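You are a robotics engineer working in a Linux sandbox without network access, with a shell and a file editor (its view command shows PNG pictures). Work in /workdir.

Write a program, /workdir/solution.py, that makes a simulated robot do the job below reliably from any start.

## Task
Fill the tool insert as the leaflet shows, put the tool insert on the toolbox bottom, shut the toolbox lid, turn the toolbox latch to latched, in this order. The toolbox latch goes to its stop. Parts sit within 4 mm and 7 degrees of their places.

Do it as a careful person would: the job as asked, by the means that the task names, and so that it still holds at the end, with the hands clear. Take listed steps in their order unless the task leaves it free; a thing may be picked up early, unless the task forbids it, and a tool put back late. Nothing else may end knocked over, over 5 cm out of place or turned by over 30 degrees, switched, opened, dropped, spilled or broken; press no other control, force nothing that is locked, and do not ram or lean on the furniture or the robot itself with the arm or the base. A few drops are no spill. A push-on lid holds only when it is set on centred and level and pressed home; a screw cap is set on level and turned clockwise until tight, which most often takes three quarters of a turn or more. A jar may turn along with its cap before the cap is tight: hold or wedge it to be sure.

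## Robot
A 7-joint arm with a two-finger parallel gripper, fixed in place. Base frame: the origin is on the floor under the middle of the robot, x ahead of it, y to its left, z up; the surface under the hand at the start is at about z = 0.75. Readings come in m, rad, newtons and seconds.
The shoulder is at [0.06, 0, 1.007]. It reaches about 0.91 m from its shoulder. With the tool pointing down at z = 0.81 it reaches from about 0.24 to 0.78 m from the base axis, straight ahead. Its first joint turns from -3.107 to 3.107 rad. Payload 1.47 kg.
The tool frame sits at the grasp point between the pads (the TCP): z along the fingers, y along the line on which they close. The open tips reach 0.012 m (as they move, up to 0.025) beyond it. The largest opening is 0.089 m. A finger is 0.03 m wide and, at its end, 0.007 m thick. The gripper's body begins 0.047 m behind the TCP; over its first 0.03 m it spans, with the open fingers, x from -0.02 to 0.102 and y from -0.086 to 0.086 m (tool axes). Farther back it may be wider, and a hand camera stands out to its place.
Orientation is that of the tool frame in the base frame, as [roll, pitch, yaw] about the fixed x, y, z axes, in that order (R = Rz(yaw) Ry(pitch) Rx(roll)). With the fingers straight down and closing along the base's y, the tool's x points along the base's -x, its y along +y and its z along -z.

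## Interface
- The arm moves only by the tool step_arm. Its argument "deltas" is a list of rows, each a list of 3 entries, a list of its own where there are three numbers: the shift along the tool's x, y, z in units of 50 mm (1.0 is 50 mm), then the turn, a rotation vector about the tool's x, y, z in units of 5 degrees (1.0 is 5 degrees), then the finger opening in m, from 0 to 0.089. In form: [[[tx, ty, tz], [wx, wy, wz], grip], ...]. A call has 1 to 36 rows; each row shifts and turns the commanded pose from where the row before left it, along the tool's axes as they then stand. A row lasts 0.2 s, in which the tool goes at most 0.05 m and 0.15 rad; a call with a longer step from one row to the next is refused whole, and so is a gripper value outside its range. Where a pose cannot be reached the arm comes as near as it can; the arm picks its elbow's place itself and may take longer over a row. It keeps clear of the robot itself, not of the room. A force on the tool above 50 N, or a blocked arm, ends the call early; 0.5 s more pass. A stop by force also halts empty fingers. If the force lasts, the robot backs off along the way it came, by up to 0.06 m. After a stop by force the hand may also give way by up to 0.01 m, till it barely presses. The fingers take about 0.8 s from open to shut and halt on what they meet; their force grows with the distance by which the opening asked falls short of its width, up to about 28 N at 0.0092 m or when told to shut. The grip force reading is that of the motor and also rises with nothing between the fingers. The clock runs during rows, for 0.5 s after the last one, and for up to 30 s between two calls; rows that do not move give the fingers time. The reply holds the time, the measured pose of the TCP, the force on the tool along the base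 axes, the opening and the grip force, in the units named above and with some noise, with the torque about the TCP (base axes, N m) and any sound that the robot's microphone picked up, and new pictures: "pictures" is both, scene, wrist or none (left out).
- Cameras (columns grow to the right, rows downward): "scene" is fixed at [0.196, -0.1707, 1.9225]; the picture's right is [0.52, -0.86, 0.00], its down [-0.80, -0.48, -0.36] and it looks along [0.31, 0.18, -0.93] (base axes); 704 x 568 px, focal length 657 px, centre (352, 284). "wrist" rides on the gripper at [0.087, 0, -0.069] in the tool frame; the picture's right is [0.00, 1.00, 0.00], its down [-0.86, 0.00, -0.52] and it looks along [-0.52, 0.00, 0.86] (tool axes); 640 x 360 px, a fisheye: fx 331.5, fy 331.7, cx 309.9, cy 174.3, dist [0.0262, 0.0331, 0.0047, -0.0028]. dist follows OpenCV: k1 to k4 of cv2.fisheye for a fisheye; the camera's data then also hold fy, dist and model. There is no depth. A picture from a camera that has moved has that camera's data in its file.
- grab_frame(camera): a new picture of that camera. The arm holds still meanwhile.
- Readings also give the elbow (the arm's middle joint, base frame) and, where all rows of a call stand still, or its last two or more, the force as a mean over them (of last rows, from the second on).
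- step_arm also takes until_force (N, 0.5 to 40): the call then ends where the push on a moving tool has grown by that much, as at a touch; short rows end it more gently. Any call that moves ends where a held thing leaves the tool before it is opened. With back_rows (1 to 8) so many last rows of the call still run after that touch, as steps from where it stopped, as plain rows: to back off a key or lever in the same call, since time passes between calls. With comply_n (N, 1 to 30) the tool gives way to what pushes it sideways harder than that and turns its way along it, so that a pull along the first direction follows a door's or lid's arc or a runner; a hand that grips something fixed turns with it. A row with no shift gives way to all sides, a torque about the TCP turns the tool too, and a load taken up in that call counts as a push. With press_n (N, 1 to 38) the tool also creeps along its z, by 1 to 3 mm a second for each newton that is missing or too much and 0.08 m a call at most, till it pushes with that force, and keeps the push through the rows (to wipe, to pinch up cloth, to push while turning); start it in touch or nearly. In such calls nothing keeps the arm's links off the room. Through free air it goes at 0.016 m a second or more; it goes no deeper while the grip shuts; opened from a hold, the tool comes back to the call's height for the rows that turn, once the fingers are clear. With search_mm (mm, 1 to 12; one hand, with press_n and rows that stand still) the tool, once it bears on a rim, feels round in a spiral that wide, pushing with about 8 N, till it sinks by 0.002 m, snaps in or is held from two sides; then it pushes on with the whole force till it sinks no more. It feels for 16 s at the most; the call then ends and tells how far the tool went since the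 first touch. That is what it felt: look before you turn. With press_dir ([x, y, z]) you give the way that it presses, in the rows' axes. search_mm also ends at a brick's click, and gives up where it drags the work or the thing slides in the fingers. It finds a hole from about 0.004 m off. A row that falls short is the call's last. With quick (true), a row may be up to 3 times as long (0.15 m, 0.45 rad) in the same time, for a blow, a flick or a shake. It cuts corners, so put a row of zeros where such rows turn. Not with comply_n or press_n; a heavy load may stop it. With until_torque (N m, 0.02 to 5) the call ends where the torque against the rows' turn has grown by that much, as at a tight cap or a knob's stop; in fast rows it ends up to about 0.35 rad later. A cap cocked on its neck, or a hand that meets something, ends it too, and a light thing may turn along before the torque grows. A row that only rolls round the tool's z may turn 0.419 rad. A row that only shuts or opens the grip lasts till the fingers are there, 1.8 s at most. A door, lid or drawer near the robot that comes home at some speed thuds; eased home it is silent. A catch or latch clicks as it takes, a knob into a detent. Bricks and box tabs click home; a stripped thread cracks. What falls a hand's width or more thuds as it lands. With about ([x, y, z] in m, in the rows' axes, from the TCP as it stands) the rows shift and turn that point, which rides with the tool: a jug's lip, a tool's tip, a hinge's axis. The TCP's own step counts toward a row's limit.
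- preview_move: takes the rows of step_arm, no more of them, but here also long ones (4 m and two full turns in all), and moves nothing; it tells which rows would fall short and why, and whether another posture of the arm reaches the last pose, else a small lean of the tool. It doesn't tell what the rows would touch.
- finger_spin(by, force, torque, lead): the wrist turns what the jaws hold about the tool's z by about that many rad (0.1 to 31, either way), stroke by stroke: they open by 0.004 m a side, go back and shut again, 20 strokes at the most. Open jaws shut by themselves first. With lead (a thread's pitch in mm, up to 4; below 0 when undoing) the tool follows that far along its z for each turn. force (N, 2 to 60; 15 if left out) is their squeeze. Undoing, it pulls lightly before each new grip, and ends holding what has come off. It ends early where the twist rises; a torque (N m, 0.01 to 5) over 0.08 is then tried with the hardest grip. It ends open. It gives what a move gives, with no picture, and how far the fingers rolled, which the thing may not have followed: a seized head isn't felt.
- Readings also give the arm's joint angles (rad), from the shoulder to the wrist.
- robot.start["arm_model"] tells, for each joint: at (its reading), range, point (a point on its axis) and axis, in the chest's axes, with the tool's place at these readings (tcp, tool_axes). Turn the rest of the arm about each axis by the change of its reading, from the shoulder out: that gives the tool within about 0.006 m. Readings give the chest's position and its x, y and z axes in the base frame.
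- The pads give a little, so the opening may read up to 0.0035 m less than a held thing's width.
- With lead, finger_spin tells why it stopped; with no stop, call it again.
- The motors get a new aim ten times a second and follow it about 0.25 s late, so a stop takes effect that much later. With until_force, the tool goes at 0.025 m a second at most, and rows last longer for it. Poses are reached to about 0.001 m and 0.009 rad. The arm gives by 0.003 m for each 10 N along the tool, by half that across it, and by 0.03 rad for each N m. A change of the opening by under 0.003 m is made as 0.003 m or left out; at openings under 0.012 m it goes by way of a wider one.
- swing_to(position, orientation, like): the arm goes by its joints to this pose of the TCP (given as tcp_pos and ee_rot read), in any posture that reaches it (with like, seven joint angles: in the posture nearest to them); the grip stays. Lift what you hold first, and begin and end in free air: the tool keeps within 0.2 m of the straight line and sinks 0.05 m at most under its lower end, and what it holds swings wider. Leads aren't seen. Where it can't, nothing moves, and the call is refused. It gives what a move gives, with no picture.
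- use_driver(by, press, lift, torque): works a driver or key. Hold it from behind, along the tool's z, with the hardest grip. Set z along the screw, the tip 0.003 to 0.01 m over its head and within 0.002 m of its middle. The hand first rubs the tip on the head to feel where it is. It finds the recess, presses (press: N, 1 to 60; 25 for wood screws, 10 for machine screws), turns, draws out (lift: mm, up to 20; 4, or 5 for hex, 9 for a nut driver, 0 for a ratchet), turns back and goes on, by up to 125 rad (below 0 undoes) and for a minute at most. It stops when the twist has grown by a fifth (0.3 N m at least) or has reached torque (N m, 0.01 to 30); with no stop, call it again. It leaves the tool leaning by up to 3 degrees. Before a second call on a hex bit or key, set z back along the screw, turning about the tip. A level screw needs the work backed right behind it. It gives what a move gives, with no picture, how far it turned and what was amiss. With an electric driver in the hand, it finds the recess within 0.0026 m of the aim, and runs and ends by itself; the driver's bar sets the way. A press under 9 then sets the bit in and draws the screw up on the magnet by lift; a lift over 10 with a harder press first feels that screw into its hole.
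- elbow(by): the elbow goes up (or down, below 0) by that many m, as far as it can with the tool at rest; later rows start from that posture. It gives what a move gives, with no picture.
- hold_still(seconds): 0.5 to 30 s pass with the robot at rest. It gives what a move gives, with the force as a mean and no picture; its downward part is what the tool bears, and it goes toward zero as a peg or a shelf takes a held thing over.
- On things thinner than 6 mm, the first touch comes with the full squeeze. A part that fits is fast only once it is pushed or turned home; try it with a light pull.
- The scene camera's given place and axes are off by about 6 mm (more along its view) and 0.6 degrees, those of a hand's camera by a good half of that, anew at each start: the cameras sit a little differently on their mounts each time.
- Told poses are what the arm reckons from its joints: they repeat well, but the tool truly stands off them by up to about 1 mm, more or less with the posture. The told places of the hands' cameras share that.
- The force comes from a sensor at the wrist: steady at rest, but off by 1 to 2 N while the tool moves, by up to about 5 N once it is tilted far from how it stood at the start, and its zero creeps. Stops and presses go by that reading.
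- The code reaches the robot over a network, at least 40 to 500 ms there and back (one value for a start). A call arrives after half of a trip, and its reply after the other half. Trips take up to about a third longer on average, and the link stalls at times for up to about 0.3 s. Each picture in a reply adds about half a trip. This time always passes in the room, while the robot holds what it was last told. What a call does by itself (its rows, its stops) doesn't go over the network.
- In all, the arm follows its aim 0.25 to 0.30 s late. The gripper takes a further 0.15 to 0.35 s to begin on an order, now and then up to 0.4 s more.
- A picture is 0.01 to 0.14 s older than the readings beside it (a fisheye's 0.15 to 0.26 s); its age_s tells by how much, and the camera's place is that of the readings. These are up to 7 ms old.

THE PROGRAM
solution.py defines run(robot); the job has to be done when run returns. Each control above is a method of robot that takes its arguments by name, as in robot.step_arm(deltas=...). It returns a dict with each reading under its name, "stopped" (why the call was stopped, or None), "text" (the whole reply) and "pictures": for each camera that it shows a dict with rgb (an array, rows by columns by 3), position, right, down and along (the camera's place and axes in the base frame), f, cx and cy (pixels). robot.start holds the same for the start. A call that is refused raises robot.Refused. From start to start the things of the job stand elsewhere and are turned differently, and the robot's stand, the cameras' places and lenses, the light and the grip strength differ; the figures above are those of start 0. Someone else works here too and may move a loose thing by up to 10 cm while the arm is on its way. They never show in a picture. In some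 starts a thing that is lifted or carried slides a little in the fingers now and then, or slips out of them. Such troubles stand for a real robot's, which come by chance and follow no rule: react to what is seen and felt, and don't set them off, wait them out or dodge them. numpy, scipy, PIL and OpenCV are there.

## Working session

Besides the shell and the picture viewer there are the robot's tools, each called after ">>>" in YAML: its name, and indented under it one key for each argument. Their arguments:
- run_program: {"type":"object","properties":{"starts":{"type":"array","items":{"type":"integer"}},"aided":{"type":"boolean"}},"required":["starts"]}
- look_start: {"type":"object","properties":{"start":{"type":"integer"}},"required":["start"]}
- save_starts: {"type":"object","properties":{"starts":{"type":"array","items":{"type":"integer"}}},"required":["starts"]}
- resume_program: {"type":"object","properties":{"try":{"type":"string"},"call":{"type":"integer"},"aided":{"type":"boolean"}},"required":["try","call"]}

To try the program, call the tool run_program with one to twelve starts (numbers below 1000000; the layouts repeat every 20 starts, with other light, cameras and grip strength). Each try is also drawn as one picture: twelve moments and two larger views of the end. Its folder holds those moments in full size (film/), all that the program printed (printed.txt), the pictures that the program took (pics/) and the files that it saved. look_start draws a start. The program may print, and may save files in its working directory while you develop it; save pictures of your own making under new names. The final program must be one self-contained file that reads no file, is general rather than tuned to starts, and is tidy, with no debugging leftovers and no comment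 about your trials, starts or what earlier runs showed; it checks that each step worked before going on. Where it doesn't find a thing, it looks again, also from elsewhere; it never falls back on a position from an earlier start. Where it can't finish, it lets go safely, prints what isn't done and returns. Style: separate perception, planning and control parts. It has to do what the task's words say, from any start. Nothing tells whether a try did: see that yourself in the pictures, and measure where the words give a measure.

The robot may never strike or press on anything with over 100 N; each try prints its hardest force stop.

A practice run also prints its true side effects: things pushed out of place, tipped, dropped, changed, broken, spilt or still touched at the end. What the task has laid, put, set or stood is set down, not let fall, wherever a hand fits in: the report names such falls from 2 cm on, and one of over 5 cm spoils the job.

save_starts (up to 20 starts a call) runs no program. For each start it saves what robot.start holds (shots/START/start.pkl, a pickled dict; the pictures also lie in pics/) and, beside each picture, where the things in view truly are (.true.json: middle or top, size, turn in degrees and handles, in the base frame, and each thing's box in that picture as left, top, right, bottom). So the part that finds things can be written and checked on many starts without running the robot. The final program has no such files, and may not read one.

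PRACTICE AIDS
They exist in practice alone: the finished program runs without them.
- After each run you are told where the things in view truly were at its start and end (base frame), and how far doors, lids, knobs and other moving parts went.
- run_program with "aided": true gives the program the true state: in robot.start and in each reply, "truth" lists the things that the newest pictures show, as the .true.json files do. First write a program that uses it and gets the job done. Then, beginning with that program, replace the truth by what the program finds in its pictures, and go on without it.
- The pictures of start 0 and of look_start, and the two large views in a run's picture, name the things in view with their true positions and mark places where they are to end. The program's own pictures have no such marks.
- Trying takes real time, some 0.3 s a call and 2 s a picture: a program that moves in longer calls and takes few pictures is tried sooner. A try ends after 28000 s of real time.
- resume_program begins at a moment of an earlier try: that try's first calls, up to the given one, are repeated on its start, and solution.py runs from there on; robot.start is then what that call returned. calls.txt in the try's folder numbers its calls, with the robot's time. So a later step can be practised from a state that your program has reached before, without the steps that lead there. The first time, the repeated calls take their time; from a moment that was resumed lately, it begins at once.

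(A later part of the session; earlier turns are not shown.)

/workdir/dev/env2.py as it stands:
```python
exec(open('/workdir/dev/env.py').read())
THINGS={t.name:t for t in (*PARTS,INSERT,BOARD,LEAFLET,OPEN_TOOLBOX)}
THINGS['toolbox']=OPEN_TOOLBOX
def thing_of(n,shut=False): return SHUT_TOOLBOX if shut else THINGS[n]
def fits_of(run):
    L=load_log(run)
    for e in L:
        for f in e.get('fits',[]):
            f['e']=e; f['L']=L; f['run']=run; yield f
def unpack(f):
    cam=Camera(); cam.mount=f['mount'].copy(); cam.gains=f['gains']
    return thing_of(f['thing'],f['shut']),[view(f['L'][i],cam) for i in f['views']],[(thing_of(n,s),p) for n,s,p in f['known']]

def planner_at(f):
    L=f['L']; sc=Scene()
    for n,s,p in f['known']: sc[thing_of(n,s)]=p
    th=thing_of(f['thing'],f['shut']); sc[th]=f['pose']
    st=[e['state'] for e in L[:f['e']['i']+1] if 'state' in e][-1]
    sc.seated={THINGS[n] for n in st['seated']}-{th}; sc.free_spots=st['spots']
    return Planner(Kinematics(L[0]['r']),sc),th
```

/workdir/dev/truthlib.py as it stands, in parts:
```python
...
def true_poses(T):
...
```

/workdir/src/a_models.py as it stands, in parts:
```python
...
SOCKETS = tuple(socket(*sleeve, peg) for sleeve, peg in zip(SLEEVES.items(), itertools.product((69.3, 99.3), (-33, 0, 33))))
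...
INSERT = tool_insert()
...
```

```bash
cd /workdir; cat dev/pl.sh | head -5; grep '^   #' runs/016_start44/p.txt | awk '{n=substr($1,2)+0} n>=244 && n<=249 || n>=262 && n<=264' | sed 's/ q \[[^]]*\]//' | cut -c1-420; python dev/see.py 016_start44 238 261 keep,check purple; python - <<'EOF'
exec(open('/workdir/dev/env2.py').read())
for f in fits_of('016_start44'):
    if 241<=f['e']['i']<=262 and f['thing']=='tool insert':
        T=true_poses(f['e']['truth']); p=SOCKETS[4]
        print(f['e']['i'],f['who'][:6],np.round(f['support'],2),'peg est-true',(f['pose']@p.seat-T[INSERT]@p.seat)[:2,3].round(1),'socket true - peg true',(T[p]-T[INSERT]@p.seat)[:3,3].round(1))
EOF
```

```text
#!/bin/bash
# pl.sh run from to : compact log
sed -n "${2:-1},${3:-\$}p" /workdir/runs/$1/p.txt | grep -v ' swing 0' | sed -e 's/ q \[[^]]*\]//' -e 's/step_ //' -e 's/^ *//' -e "s/{'until_force': /u/" -e 's/  */ /g' | cut -c1-${4:-170}
   #244 step_ 12 {'until_force': 5} t 612.1 [425.0, -424.0, 812.8] F [0.2, 0.1, -0.2] g 16.8 21.1   
   #245 step_ 3  t 613.4 [425.1, -424.1, 813.3] F [0.24, 0.04, -0.05] g 16.8 21.2 PIC  
   #246 step_ 9 {'until_force': 5} t 616.0 [425.0, -425.3, 800.8] F [0.3, -0.1, 0.2] g 16.8 21.8   
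   #247 step_ 28 {'until_force': 3.5} t 619.4 [424.8, -424.8, 796.0] F [0.1, 0.0, 0.8] g 16.5 21.0  ["stopped in row 14: the force on the tool changed by as much as was asked; the commanded pose now lies on the row's line, as far along as the tool got"] stopped in row 14: the force on the tool changed by as much as was asked; the commanded pose now lies on the row's line, as far along as the tool got
   #248 step_ 5 {'press_n': 8, 'search_mm': 3, 'press_dir': [0.022997972220302178, -0.0015922316783604906, 0.9997342437228186]} t 636.6 [427.4, -421.9, 795.5] F [-0.37, 0.35, 7.9] g 16.5 20.5  ['the tool went since the first touch: [0.0026, 0.0031, -0.0005]'] 
   #249 step_ 14 {'until_force': 10} t 640.0 [427.1, -419.6, 859.5] F [0.0, 0.1, -0.1] g 16.5 21.2   
   #262 step_ 9 {'until_force': 5} t 665.2 [427.5, -420.1, 801.3] F [-0.1, 0.1, 0.0] g 16.5 21.2   
   #263 step_ 28 {'until_force': 3.5} t 668.6 [427.1, -420.8, 796.4] F [0.6, 0.2, 0.5] g 16.5 20.3  ["stopped in row 14: the force on the tool changed by as much as was asked; the commanded pose now lies on the row's line, as far along as the tool got"] stopped in row 14: the force on the tool changed by as much as was asked; the commanded pose now lies on the row's line, as far along as the tool got
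   #264 step_ 5 {'press_n': 8, 'search_mm': 3, 'press_dir': [0.02199822537627977, 0.0015922675100261408, 0.9997567417949583]} t 685.9 [429.6, -417.4, 796.0] F [-0.43, 0.11, 7.8] g 16.5 20.5  ['the tool went since the first touch: [0.0024, 0.0033, -0.0006]'] 
240 check_h True est [ 5.3 -0.6 21.6] rise 90 true [ 6.8  0.2 21.2] tilt 0 yaw 139.0 gap 16.8
243 check_h True est [ 6.3  0.4 21. ] rise 89 true [ 6.8 -0.2 22. ] tilt 0 yaw 53.0 gap 16.8
245 check_h True est [ 6.8  0.5 20.9] rise 90 true [ 6.7 -0.4 22.2] tilt 2 yaw 53.0 gap 16.8
259 check_h False est [ 6.8  0.5 20.9] rise 90 true [ 7.5 -0.7 29.8] tilt 1 yaw 51.0 gap 16.5
261 check_h False est [ 6.8  0.5 20.9] rise 90 true [ 6.7 -0.4 30.2] tilt 1 yaw 51.0 gap 16.5
243 keep_u [0.87] peg est-true [ 0.6 -0.4] socket true - peg true [ 1.5  1.2 69.3]
245 keep_u [0.77] peg est-true [ 0.7 -0.3] socket true - peg true [ 0.5  0.2 24.3]
255 locate [0.77 0.89] peg est-true [ 0.7 -1.8] socket true - peg true [35.8 91.1 88.3]
259 keep_u [0.87] peg est-true [ 0.4 -0.8] socket true - peg true [-0.2 -1.9 61.3]
261 keep_u [0.81] peg est-true [ 0.6 -1. ] socket true - peg true [-0.2 -0.9 16.3]
```

View /workdir/v/a.png

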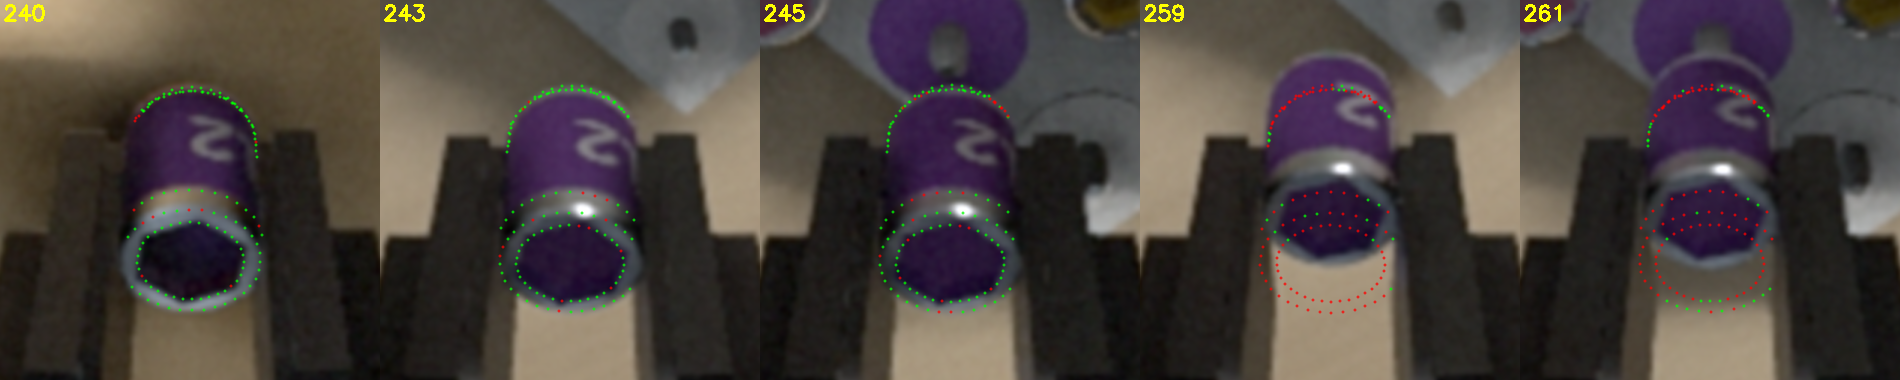

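```bash
cd /workdir; ls; wc -l src/*; cat dev/build.sh; cat dev/hooks.py
```

```text
__pycache__
dev
pics
runs
shots
solution.py
src
src_old
src_old2
src_old3
start0
v
  362 src/a_models.py
  484 src/b_perception.py
  466 src/c_planning.py
   85 src/d_control.py
  469 src/e_job.py
 1866 total
#!/bin/bash
# build.sh [extra.py] : dev build with recorder
cd /workdir; cat src/a_models.py src/b_perception.py src/c_planning.py src/d_control.py src/e_job.py dev/hooks.py "$@" dev/rec.py > solution.py; python -c "import solution"

# ---- dev hooks
np.set_printoptions(precision=1,suppress=True,linewidth=200)
JOB=[None]; QUIET=[0]
def _d(a,b,axes=None):
    axes=level_frame(a) if axes is None else axes
    return np.r_[(b[:3,3]-a[:3,3])@axes[:3,:3], turn_vector(b@inv(a))@axes[:3,:3]/DEG]
def _pk(known): return [(t.name,t is SHUT_TOOLBOX,p) for t,p in known]
_track=track
def track(thing,guess,views,leeway,reach=8.0,known=(),axes=None):
    import sys
    if QUIET[0]: return _track(thing,guess,views,leeway,reach,known,axes)
    who=sys._getframe(1).f_code.co_name
    keep=[]; global fit_outline; _f=fit_outline
    def spy(*a,**k):
        keep.append(_f(*a,**k)); return keep[-1]
    fit_outline=spy
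    try: f=_track(thing,guess,views,leeway,reach,known,axes)
    finally: fit_outline=_f
    g=keep[0] if keep else None
    if views: LOG[-1].setdefault('fits',[]).append(dict(who=who,thing=thing.name,shut=thing is SHUT_TOOLBOX,guess=guess,pose=g and g.pose,support=g and g.support,strain=g and g.strain,colour=g and g.colour,ok=f is not None,leeway=leeway,axes=axes,views=[v.index for v in views],mount=views[0].camera.mount.copy(),gains=views[0].camera.gains,known=_pk(known)))
    dbg('  fit',who[:7],thing.name[:10],'ok' if f else 'FAIL',*(() if g is None else (np.round(100*np.array(g.support)).astype(int),'c%.2f'%g.colour,'s%.1f'%g.strain,_d(guess,g.pose,axes))))
    return f
_detect=detect
def detect(thing,views,area,known):
    t=time.time(); QUIET[0]+=1
    try: f=_detect(thing,views,area,known)
    finally: QUIET[0]-=1
    LOG[-1].setdefault('detects',[]).append(dict(thing=thing.name,shut=thing is SHUT_TOOLBOX,pose=f and f.pose,area=area,views=[v.index for v in views],mount=views[0].camera.mount.copy(),gains=views[0].camera.gains,known=_pk(known)))
    dbg('  detect',thing.name[:10],*(['NONE'] if f is None else (np.round(100*np.array(f.support)).astype(int),'c%.2f'%f.colour,'s%.1f'%f.strain,f.pose[:3,3],'%d/%d'%(heading_of(f.pose)/DEG,rise_of(f.pose)/DEG))),'%.1fs'%(time.time()-t)); return f
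_hex=hex_evidence
def hex_evidence(socket,pose,view):
    e=_hex(socket,pose,view); dbg('  hex',socket.name[:6],'%d/%d'%(heading_of(pose)/DEG,rise_of(pose)/DEG),'%.2f'%e); return e
_View=View
class View(_View):
    def __init__(s,picture,*a):
        _View.__init__(s,picture,*a); s.index=picture.get('index')
def _wrap(cls,name):
    f=getattr(cls,name)
    def g(self,*a,**k):
        JOB[0]=self; tag(name+' '+' '.join(getattr(x,'name','') or getattr(getattr(x,'thing',None),'name','') for x in a))
        if name in('seat','fill_insert','stow_insert','shut_lid','turn_latch'):
            LOG[-1]['state']=dict(step=name,mount=self.camera.mount.copy(),gains=self.camera.gains,known=_pk(self.scene.known()),seated=[t.name for t in self.scene.seated],spots=self.scene.free_spots,opening=self.arm.opening)
        dbg('==',TAG[0],'@%d'%(len(LOG)-1), self.carried.name if self.carried else '')
        try: return f(self,*a,**k)
        except Setback as e:
            if not hasattr(e,'said'): e.said=1; dbg('!! SETBACK',e,'@%d'%(len(LOG)-1))
            raise
    setattr(cls,name,g)
for _n in ('find','take','put','back_off','put_aside','lead'): _wrap(Worker,_n)
for _n in ('survey','calibrate','take_stock','seat','fill_insert','stow_insert','shut_lid','turn_latch'): _wrap(Job,_n)
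_tab=tab_is_covered
def tab_is_covered(pose,views):
    dbg('  tab',[colour_share(view,"lid",apply(pose,SHUT_TAB),()).mean().round(2) for view in views]); return _tab(pose,views)
```

```bash
cd /workdir; cat src/e_job*
```

```text
# ======================================================================================
# The job
# ======================================================================================

class Setback(Exception):
    """A step didn't work."""


class NoWay(Setback):
    """The arm has no way to a pose."""


class Worker:
    """The robot's skills: it travels, finds things, and takes and puts them."""
    SIDES = np.array([0, 25, -25, 50, -50, 80, -80, 120, -120, 180]) * DEG

    def __init__(self, robot):
        self.arm, self.camera, self.scene = Arm(robot), Camera(), Scene()
        self.kinematics = Kinematics(robot.start)
        self.planner = Planner(self.kinematics, self.scene)
        self.errand = None      # the errand of the thing in the hand
        self.held = None        # that thing's pose in the hand

    @property
    def carried(self):
        return self.errand and self.errand.thing

    def on_table(self, bearing, radius):
        return (self.kinematics.shoulder + apply(turn(z=bearing), (radius, 0, 0))) * (1, 1, 0) + TABLE * UP

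    # ---- Travelling

    def feel_load(self):
        """Note where the thing in the hand now is, or that it has slipped out."""
        thing = self.carried
        if thing:
            pose = self.arm.pose @ self.held
            self.scene.place(thing, pose)
            if self.arm.gap < 0.45 * thing.width:
                self.errand = None
                self.scene.place(thing, shift(*pose[:2, 3]) @ turn(z=heading_of(pose)) @ thing.rests[0])
                raise Setback(f"the {thing.name} slipped out of the fingers")

    def move(self, *poses, **options):
        arrived = self.arm.move(*poses, **options)
        self.feel_load()
        if not arrived:
            raise Setback("the hand was stopped on its way")

    def lower(self, *poses, step=3.0):
        self.move(*poses, step=step, turn_step=1.5 * DEG, until_force=5)

    def swing(self, hand, joints, halvings=2):
        start = self.arm.joints
        arrived = self.arm.swing(hand, joints)
        self.feel_load()
        if not arrived:
            if self.arm.stopped:
                raise Setback("the arm was stopped on its way")
            if not halvings:
                raise NoWay("the arm couldn't swing over")
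            middle = (start + joints) / 2
            self.swing(self.kinematics.forward(middle)[0], middle, halvings - 1)
            self.swing(hand, joints, halvings - 1)

    def travel(self, hand, joints):
        if joints is None:
            raise NoWay("the place is out of reach")
        route = self.planner.route(self.arm.joints, joints, self.arm.gap, self.carried)
        if self.carried is INSERT:
            self.move(*self.planner.level_carry(self.arm.joints, route, self.held)[:-1], hand, step=14, turn_step=4 * DEG)
            return
        for stop in route:
            self.swing(hand if stop is joints else self.kinematics.forward(stop)[0], stop)

    def back_off(self):
        """Come free after a setback: open what holds nothing, and go up."""
        if not self.carried:
            self.arm.fingers(max(self.arm.opening, min(self.arm.gap + 8, 89)))
        if self.arm.aim[2, 2] > -np.cos(45 * DEG):
            self.arm.move(drawn_back(self.arm.aim), step=5.0, until_force=10)
        lift = TABLE + 90 - lowest_point(self.arm.aim, self.arm.gap)
        if lift > 0:
            self.arm.move(shift(z=lift) @ self.arm.aim, step=5.0, until_force=10)

    # ---- Finding things

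    def look(self):
        view = View(self.arm.look(), self.camera, self.arm.pose, self.arm.gap)
        self.feel_load()
        return view

    def look_at(self, target, distance, heading, pitches):
        """A view of the target from about this side, or None if there is no safe one."""
        found = self.planner.viewpoint(target, distance, heading + self.SIDES, pitches, self.arm.gap, self.carried)
        try:
            self.travel(*found or (None, None))
        except NoWay:
            return None
        return self.look()

    def close_view(self, thing, side):
        """A view from one of two sides that together tell the thing's pose well."""
        pose = self.scene[thing]
        target, heading = pose[:3, 3], heading_of(pose)
        if thing is OPEN_TOOLBOX:
            return self.look_at(apply(pose, (45, 0, 115)), 290, heading, (31, 20, 45) if side > 0 else (65, 55, 45))
        if thing is SHUT_TOOLBOX:
            return self.look_at(apply(pose, (-40, 0, 100)), 280, heading, (45, 55, 31) if side > 0 else (75, 65, 55))
        if thing.is_socket and not stands(pose):
            return self.look_at(target, 160, heading + (side < 0) * np.pi, (-10, 0, 10))
        if thing.is_socket or thing is BOARD:
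            distance, pitches = (170, (5, 15, 25)) if thing.is_socket else (210, (-5, 5, 15))
            return self.look_at(target, distance, self.kinematics.bearing(target) + side * 70 * DEG, pitches)
        return self.look_at(target, 230 if thing is INSERT else 190, heading + side * 90 * DEG, (5, 15, 31))

    def close_views(self, thing):
        return list(filter(None, [self.close_view(thing, side) for side in (1, -1)]))

    def sight(self, thing, views, target, span=130):
        """Find the thing in the views: where it was last seen, else up to `span` from the target."""
        fit = locate(thing, self.scene[thing], views, self.scene.known(thing)) if thing in self.scene else None
        if views and (fit is None or np.mean(fit.support) < 0.72 or fit.colour < 0.2):
            found = detect(thing, views, square_around(target, span), self.scene.known(*self.scene.group(thing)))
            fit = max(filter(None, (fit, found)), key=lambda fit: fit.score, default=None)
        if fit:
            self.scene.place(thing, fit.pose)
        return fit is not None

    def sight_neighbours(self, thing, views):
        target = self.scene[thing][:3, 3]
        for part in PARTS:
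            if part not in (thing, self.carried, *self.scene.seated):
                if norm(self.scene[part][:3, 3] - target) < 120 if part in self.scene else part.is_socket == thing.is_socket:
                    self.sight(part, views, target)

    def measure(self, thing):
        """Fit the thing in two close views, and anew if they were badly aimed. Returns the views, or None."""
        for _ in range(3):
            expected, views = self.scene[thing], self.close_views(thing)
            if not self.sight(thing, views, expected[:3, 3]):
                return None
            distance, angle = apart(expected, self.scene[thing])
            if distance < 25 and np.sin(angle) < 0.4:
                break
        self.sight_neighbours(thing, views)
        return views

    def find(self, thing):
        """Measure the thing where it was last seen; failing that, look for it round there and all over the table."""
        views = thing in self.scene and self.measure(thing)
        last = self.scene[thing if thing in self.scene else INSERT][:3, 3]
        targets = [self.on_table(bearing * DEG, radius) for bearing in range(-100, 76, 25) for radius in (420, 660)]
        distance = 300 if isinstance(thing, Part) else 450
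        for target in [last, *sorted(targets, key=lambda target: norm(target - last))]:
            if not views:
                view = self.look_at(target, distance, self.kinematics.bearing(target), (15, 31, 45))
                views = view and self.sight(thing, [view], target, 0.8 * distance) and self.measure(thing)
        if not views:
            raise Setback(f"the {thing.name} can't be found")
        return views

    def keep_up_with(self, thing, view):
        """Correct the thing's pose by a view on the way to it."""
        pose = self.scene[thing]
        fit = track(thing, pose, [view], (3, 3, 0, 0, 0, 0.05 * (not stands(pose))), 6, self.scene.known(thing))
        if fit is None:
            raise Setback(f"the {thing.name} isn't where it was")
        self.scene.place(thing, fit.pose)

    # ---- Taking and putting

    def take(self, errand, grasp):
        thing = errand.thing
        self.scene.seated.discard(thing)
        self.arm.fingers(thing.width + OPEN_TO_TAKE)
        way = self.planner.way_to_grasp(errand, grasp)
        self.travel(way[0], self.planner.posture(way, self.scene.obstacles(thing)))
        for stage, step in ((1, 4.0), (2, 1.5)):
            self.keep_up_with(thing, self.look())
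            self.lower(self.planner.way_to_grasp(errand, grasp)[stage], step=step)
        self.arm.fingers(0)
        if not thing.width - 5.5 < self.arm.gap < thing.width + 2:
            raise Setback(f"the fingers didn't get hold of the {thing.name}")
        self.errand, self.held = errand, inv(self.arm.pose) @ self.scene[thing]
        if thing is not INSERT:
            self.held = pinched(self.held)
        self.check_hold(self.look(), resting=True)
        self.move(*self.planner.way_down(errand, self.arm.aim)[-2::-1], step=6.0)

    def check_hold(self, view, resting=False):
        """See how the thing now lies in the fingers. Tells whether it could be seen."""
        thing = self.carried
        pads = self.arm.pose @ shift(z=finger_tip(thing.width) - 5)
        fit = track_in_hand(thing, self.scene[thing], view, pads, self.scene.known(thing), resting)
        if fit:
            self.held = inv(self.arm.pose) @ fit.pose
            self.feel_load()
        return fit is not None

    def put(self):
        errand, thing = self.errand, self.carried
        found = self.planner.place_for(errand, self.held) or self.planner.place_for(errand, self.held, give=2.0)
        if found is None:
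            raise Setback(f"the {thing.name} can't be put in its place as it is held")
        way = self.planner.way_to_place(errand, found[1], self.held)
        self.travel(way[0], self.planner.posture(way, self.scene.obstacles(thing)))
        for stage in (0, 1):
            if stage:
                self.lower(way[1], step=4.0)
            view = self.look()
            self.check_hold(view)
            if errand.carrier:
                self.keep_up_with(errand.carrier, view)
            way = self.planner.way_to_place(errand, found[1], self.held)
        self.lower(*way[1:-1], shift(z=13) @ way[-1], step=1.5)
        self.set_down(way[-1])
        self.let_go()
        self.move(*way[-2::-1], step=6.0)

    def set_down(self, hand):
        """Go the last stretch by touch. A socket that lands on its peg feels round for it."""
        thing = self.carried
        aim = shift(*0.7 * self.arm.lag(self.held[:3, 3])) @ hand
        self.arm.move(shift(z=12.5) @ aim, shift(z=-3) @ aim, step=0.6, until_force=3.5)
        if self.arm.pose[2, 3] > hand[2, 3] + 4 and thing.is_socket and self.errand.carrier:
            self.arm.feel_for_hole(3, 8)
        self.feel_load()
        if self.arm.pose[2, 3] > hand[2, 3] + 4:
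            raise Setback(f"the {thing.name} didn't go down into its place")

    def let_go(self):
        self.arm.fingers(self.carried.width + OPEN_TO_LEAVE)
        self.errand = None

    def deliver(self):
        """Put the thing in the hand in its place; after a setback, measure the place anew."""
        for tries_left in (2, 1, 0):
            try:
                return self.put()
            except Setback as setback:
                if not (self.carried and tries_left):
                    raise
                print("Setback:", setback)
                self.back_off()
                if self.errand.carrier:
                    self.find(self.errand.carrier)

    def put_aside(self, taken_from):
        """Put the thing in the hand on a free spot, the insert back; failing that, down where it is."""
        thing = self.carried
        self.back_off()
        self.errand = (Errand(INSERT, [], [(0.0, taken_from)], None, STRAIGHT_DOWN) if thing is INSERT
                       else self.planner.table_errand(thing, [], thing.rests))
        try:
            self.deliver()
        finally:
            if self.carried:
                self.arm.move(shift(z=TABLE - lowest_point(self.arm.aim, self.arm.gap)) @ self.arm.aim,
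                              step=2.0, until_force=3.5)
                self.feel_load()
                self.let_go()

    def do_errand(self, errands):
        """Do the first of the errands for which there is a grasp. It ends with the hand empty."""
        thing = errands[0].thing
        for errand in errands:
            grasp, taken_from = self.planner.grasp_for(errand), self.scene[thing]
            if grasp is not None:
                try:
                    self.take(errand, grasp)
                    return self.deliver()
                finally:
                    if self.carried:
                        self.put_aside(taken_from)
        raise Setback(f"the {thing.name} can't be got at")

    # ---- Moving what is hinged to the toolbox; the ways are given in its frame

    def begin_at(self, toolbox, way):
        """Go to the beginning of the way in a posture that allows all of it."""
        poses = [self.scene[toolbox] @ hand for hand in way]
        for joints in self.planner.easy_postures(poses, self.scene.obstacles(toolbox)):
            self.travel(poses[0], joints)
            if self.arm.can_follow(poses[::len(poses) // 35 + 1][1:] + poses[-1:]):
                self.keep_up_with(toolbox, self.look())
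                return
        raise Setback("the arm has no posture for this move")

    def along(self, toolbox, way, **options):
        self.move(*(self.scene[toolbox] @ hand for hand in way), **options)

    def lead(self, toolbox, way, squeezed):
        """Pinch what is at the way's start, lead it along if it is there, and draw back."""
        try:
            self.along(toolbox, way[:1], step=3.0, until_force=5)
            self.arm.fingers(squeezed)
            if self.arm.gap > squeezed + 1:
                self.along(toolbox, way[1:])
        finally:
            self.arm.fingers(OPEN_AT_TOOLBOX)
            self.arm.move(drawn_back(self.arm.aim), step=8.0)


class Job(Worker):
    """The task's steps, each with its check."""

    def attempt(self, step, *things, tries):
        """Repeat a step until it tells that it is done."""
        trouble = "its check failed"
        for _ in range(tries):
            try:
                if step(*things):
                    return
            except Setback as setback:
                trouble = setback
                print("Setback:", setback)
                self.back_off()
        raise Setback(trouble)

    def survey(self):
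        """Look over the table from high up until the insert and the toolbox are found. Returns the views."""
        shots = []
        for bearings in ((30, -5, -40, -70), (-105, 65), (100, -140)):
            for bearing in np.array(bearings) * DEG:
                self.travel(*self.planner.viewpoint(self.on_table(bearing, 560), 470, [bearing], [31], self.arm.gap)
                            or (None, None))
                shots.append((self.arm.look(), self.camera, self.arm.pose, self.arm.gap))
            self.camera.balance([shot[0] for shot in shots[:3]])
            views, area = [View(*shot) for shot in shots], square_around(self.kinematics.shoulder, 900)
            self.scene.clear()
            for thing, cell in ((OPEN_TOOLBOX, 8), (LEAFLET, 8), (INSERT, 4), (BOARD, 4)):
                score, pose = search(thing, thing.rests[0], views, area, cell, self.scene.known())[0]
                if score > 0.5:
                    self.scene[thing] = pose
            if INSERT in self.scene and OPEN_TOOLBOX in self.scene:
                return views
        raise Setback("the tool insert and the open toolbox can't both be found")

    def calibrate(self):
        """Learn how the camera sits on the hand, from views of the insert from above and from four sides."""
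        target = self.scene[INSERT][:3, 3]
        view = self.look_at(target, 300, self.kinematics.bearing(target), (31, 20))
        if view is None or not self.sight(INSERT, [view], target, 150):
            raise Setback("the tool insert can't be found")
        pose = self.scene[INSERT]
        views = [self.look_at(apply(pose, (60, 0, 0)), 190, heading_of(pose) + side * DEG, (15, 0, 25))
                 for side in (-90, 0, 90, 180)]
        fit = fit_outline(INSERT, pose, [view, *filter(None, views)], (20, 20, 0.5, 0, 0, 0.3), 14,
                          mount_leeway=(4, 4, 4, 0.01, 0.01, 0.01))
        if min(fit.support) < 0.65 or fit.strain > 2.5:
            self.camera.mount = np.eye(4)
            raise Setback("the views of the tool insert don't agree")
        self.scene[INSERT] = shift(z=pose[2, 3] - fit.pose[2, 3]) @ fit.pose

    def take_stock(self):
        """Note where the things are, and where the table is free."""
        overview = self.survey()
        self.calibrate()
        for part in SCREWDRIVERS:
            self.sight(part, overview, self.on_table(-40 * DEG, 520), 480)
        if BOARD in self.scene:
            target, views = self.scene[BOARD][:3, 3], self.close_views(BOARD)
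            for thing in (BOARD, *SOCKETS):
                self.sight(thing, views, target)
        spots = [self.on_table(bearing * DEG, radius) for bearing in range(-75, 61, 5) for radius in (420, 480, 540)]
        self.scene.free_spots = bare_table(overview, spots)
        return True

    def note_seat(self, part):
        """Tell whether the part was last seen in its seat, and note it."""
        distance, angle = apart(self.scene[part], self.scene[INSERT] @ part.seat)
        if distance < 3.2 and angle < 5 * DEG:
            self.scene.seated.add(part)
        return part in self.scene.seated

    def check_seat(self, part, views):
        """Tell whether the views show the part in its seat, and note it."""
        self.scene.seated.discard(part)
        fit = track(part, self.scene[INSERT] @ part.seat, views, (3, 3, 1.5, 0, 0.03, 0.03), 6, self.scene.known(part))
        if fit:
            self.scene[part] = fit.pose
        return fit is not None and self.note_seat(part)

    def seat(self, part):
        """Bring the part into its seat, or one step nearer to it. Tells whether it is seated."""
        views = self.find(part)
        if part.is_socket:
            self.scene[part] = hex_first(part, self.scene[part], views)
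        if beyond(INSERT, self.scene[part][:3, 3], self.scene.known()) < 0:
            self.keep_up_with(INSERT, views[-1])
            if self.note_seat(part):
                return True
        self.do_errand(self.planner.errands_for(part))
        if apart(self.scene[part], self.scene[INSERT] @ part.seat)[0] > 15:
            return False
        view = self.look()
        self.keep_up_with(INSERT, view)
        return self.check_seat(part, [view])

    def fill_insert(self):
        for part in PARTS:
            if part not in self.scene.seated:
                self.attempt(self.seat, part, tries=8)
        views = self.find(INSERT)
        return all([self.check_seat(part, views) for part in PARTS])

    def stow_insert(self):
        self.find(OPEN_TOOLBOX)
        self.find(INSERT)
        self.do_errand([stow_errand()])
        view = self.look()
        self.keep_up_with(OPEN_TOOLBOX, view)
        self.keep_up_with(INSERT, view)
        offset = apply(inv(self.scene[OPEN_TOOLBOX]), self.scene[INSERT][:3, 3])
        return norm(offset[:2]) < 8 and offset[2] < BOX_FLOOR + 7

    def lid_is_shut(self):
        """Measure the toolbox as a shut one; if it doesn't look so, note it as open again."""
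        self.scene[SHUT_TOOLBOX] = self.scene.pop(OPEN_TOOLBOX)
        if not self.measure(SHUT_TOOLBOX):
            self.scene[OPEN_TOOLBOX] = self.scene.pop(SHUT_TOOLBOX)
        return SHUT_TOOLBOX in self.scene

    def shut_lid(self):
        self.find(OPEN_TOOLBOX)
        arc = lid_arc()
        self.arm.fingers(OPEN_AT_TOOLBOX)
        self.begin_at(OPEN_TOOLBOX, [drawn_back(arc[0]), *arc, drawn_back(arc[-1])])
        try:
            self.lead(OPEN_TOOLBOX, arc, 31)
        except Setback as setback:
            print("Setback:", setback)
        self.arm.heard = ""
        return self.lid_is_shut()

    def turn_latch(self):
        lift, push, twist = latch_lift(), latch_push(), latch_twist()
        to_push = [shift(-25, 0, 0) @ drawn_back(lift[-1]), push[0]]
        to_twist = [shift(-30, 0, -10) @ push[-1], drawn_back(twist[0])]
        self.arm.fingers(OPEN_AT_TOOLBOX)
        self.begin_at(SHUT_TOOLBOX, [drawn_back(lift[0]), *lift, *to_push, *push, *to_twist, *twist, drawn_back(twist[-1])])
        self.lead(SHUT_TOOLBOX, lift, 33)
        self.along(SHUT_TOOLBOX, to_push, step=10.0)
        self.arm.fingers(0)
        self.along(SHUT_TOOLBOX, push[1:2], step=6.0)
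        self.along(SHUT_TOOLBOX, push[2:], step=2.0)
        self.along(SHUT_TOOLBOX, to_twist, step=8.0)
        self.arm.fingers(OPEN_AT_TOOLBOX)
        self.look()
        self.lead(SHUT_TOOLBOX, twist, 30)
        views = self.find(SHUT_TOOLBOX)
        return "click" in self.arm.heard and tab_is_covered(self.scene[SHUT_TOOLBOX], views)

    def run(self):
        steps = {"finding the things": self.take_stock, "filling the tool insert": self.fill_insert,
                 "putting the insert into the toolbox": self.stow_insert,
                 "shutting the lid": self.shut_lid, "latching the toolbox": self.turn_latch}
        for index, step in enumerate(steps.values()):
            try:
                self.attempt(step, tries=3)
            except Setback as setback:
                print(f"Not done: {', '.join(list(steps)[index:])} ({setback}).")
                return
        print("Done.")


def run(robot):
    Job(robot).run()
```

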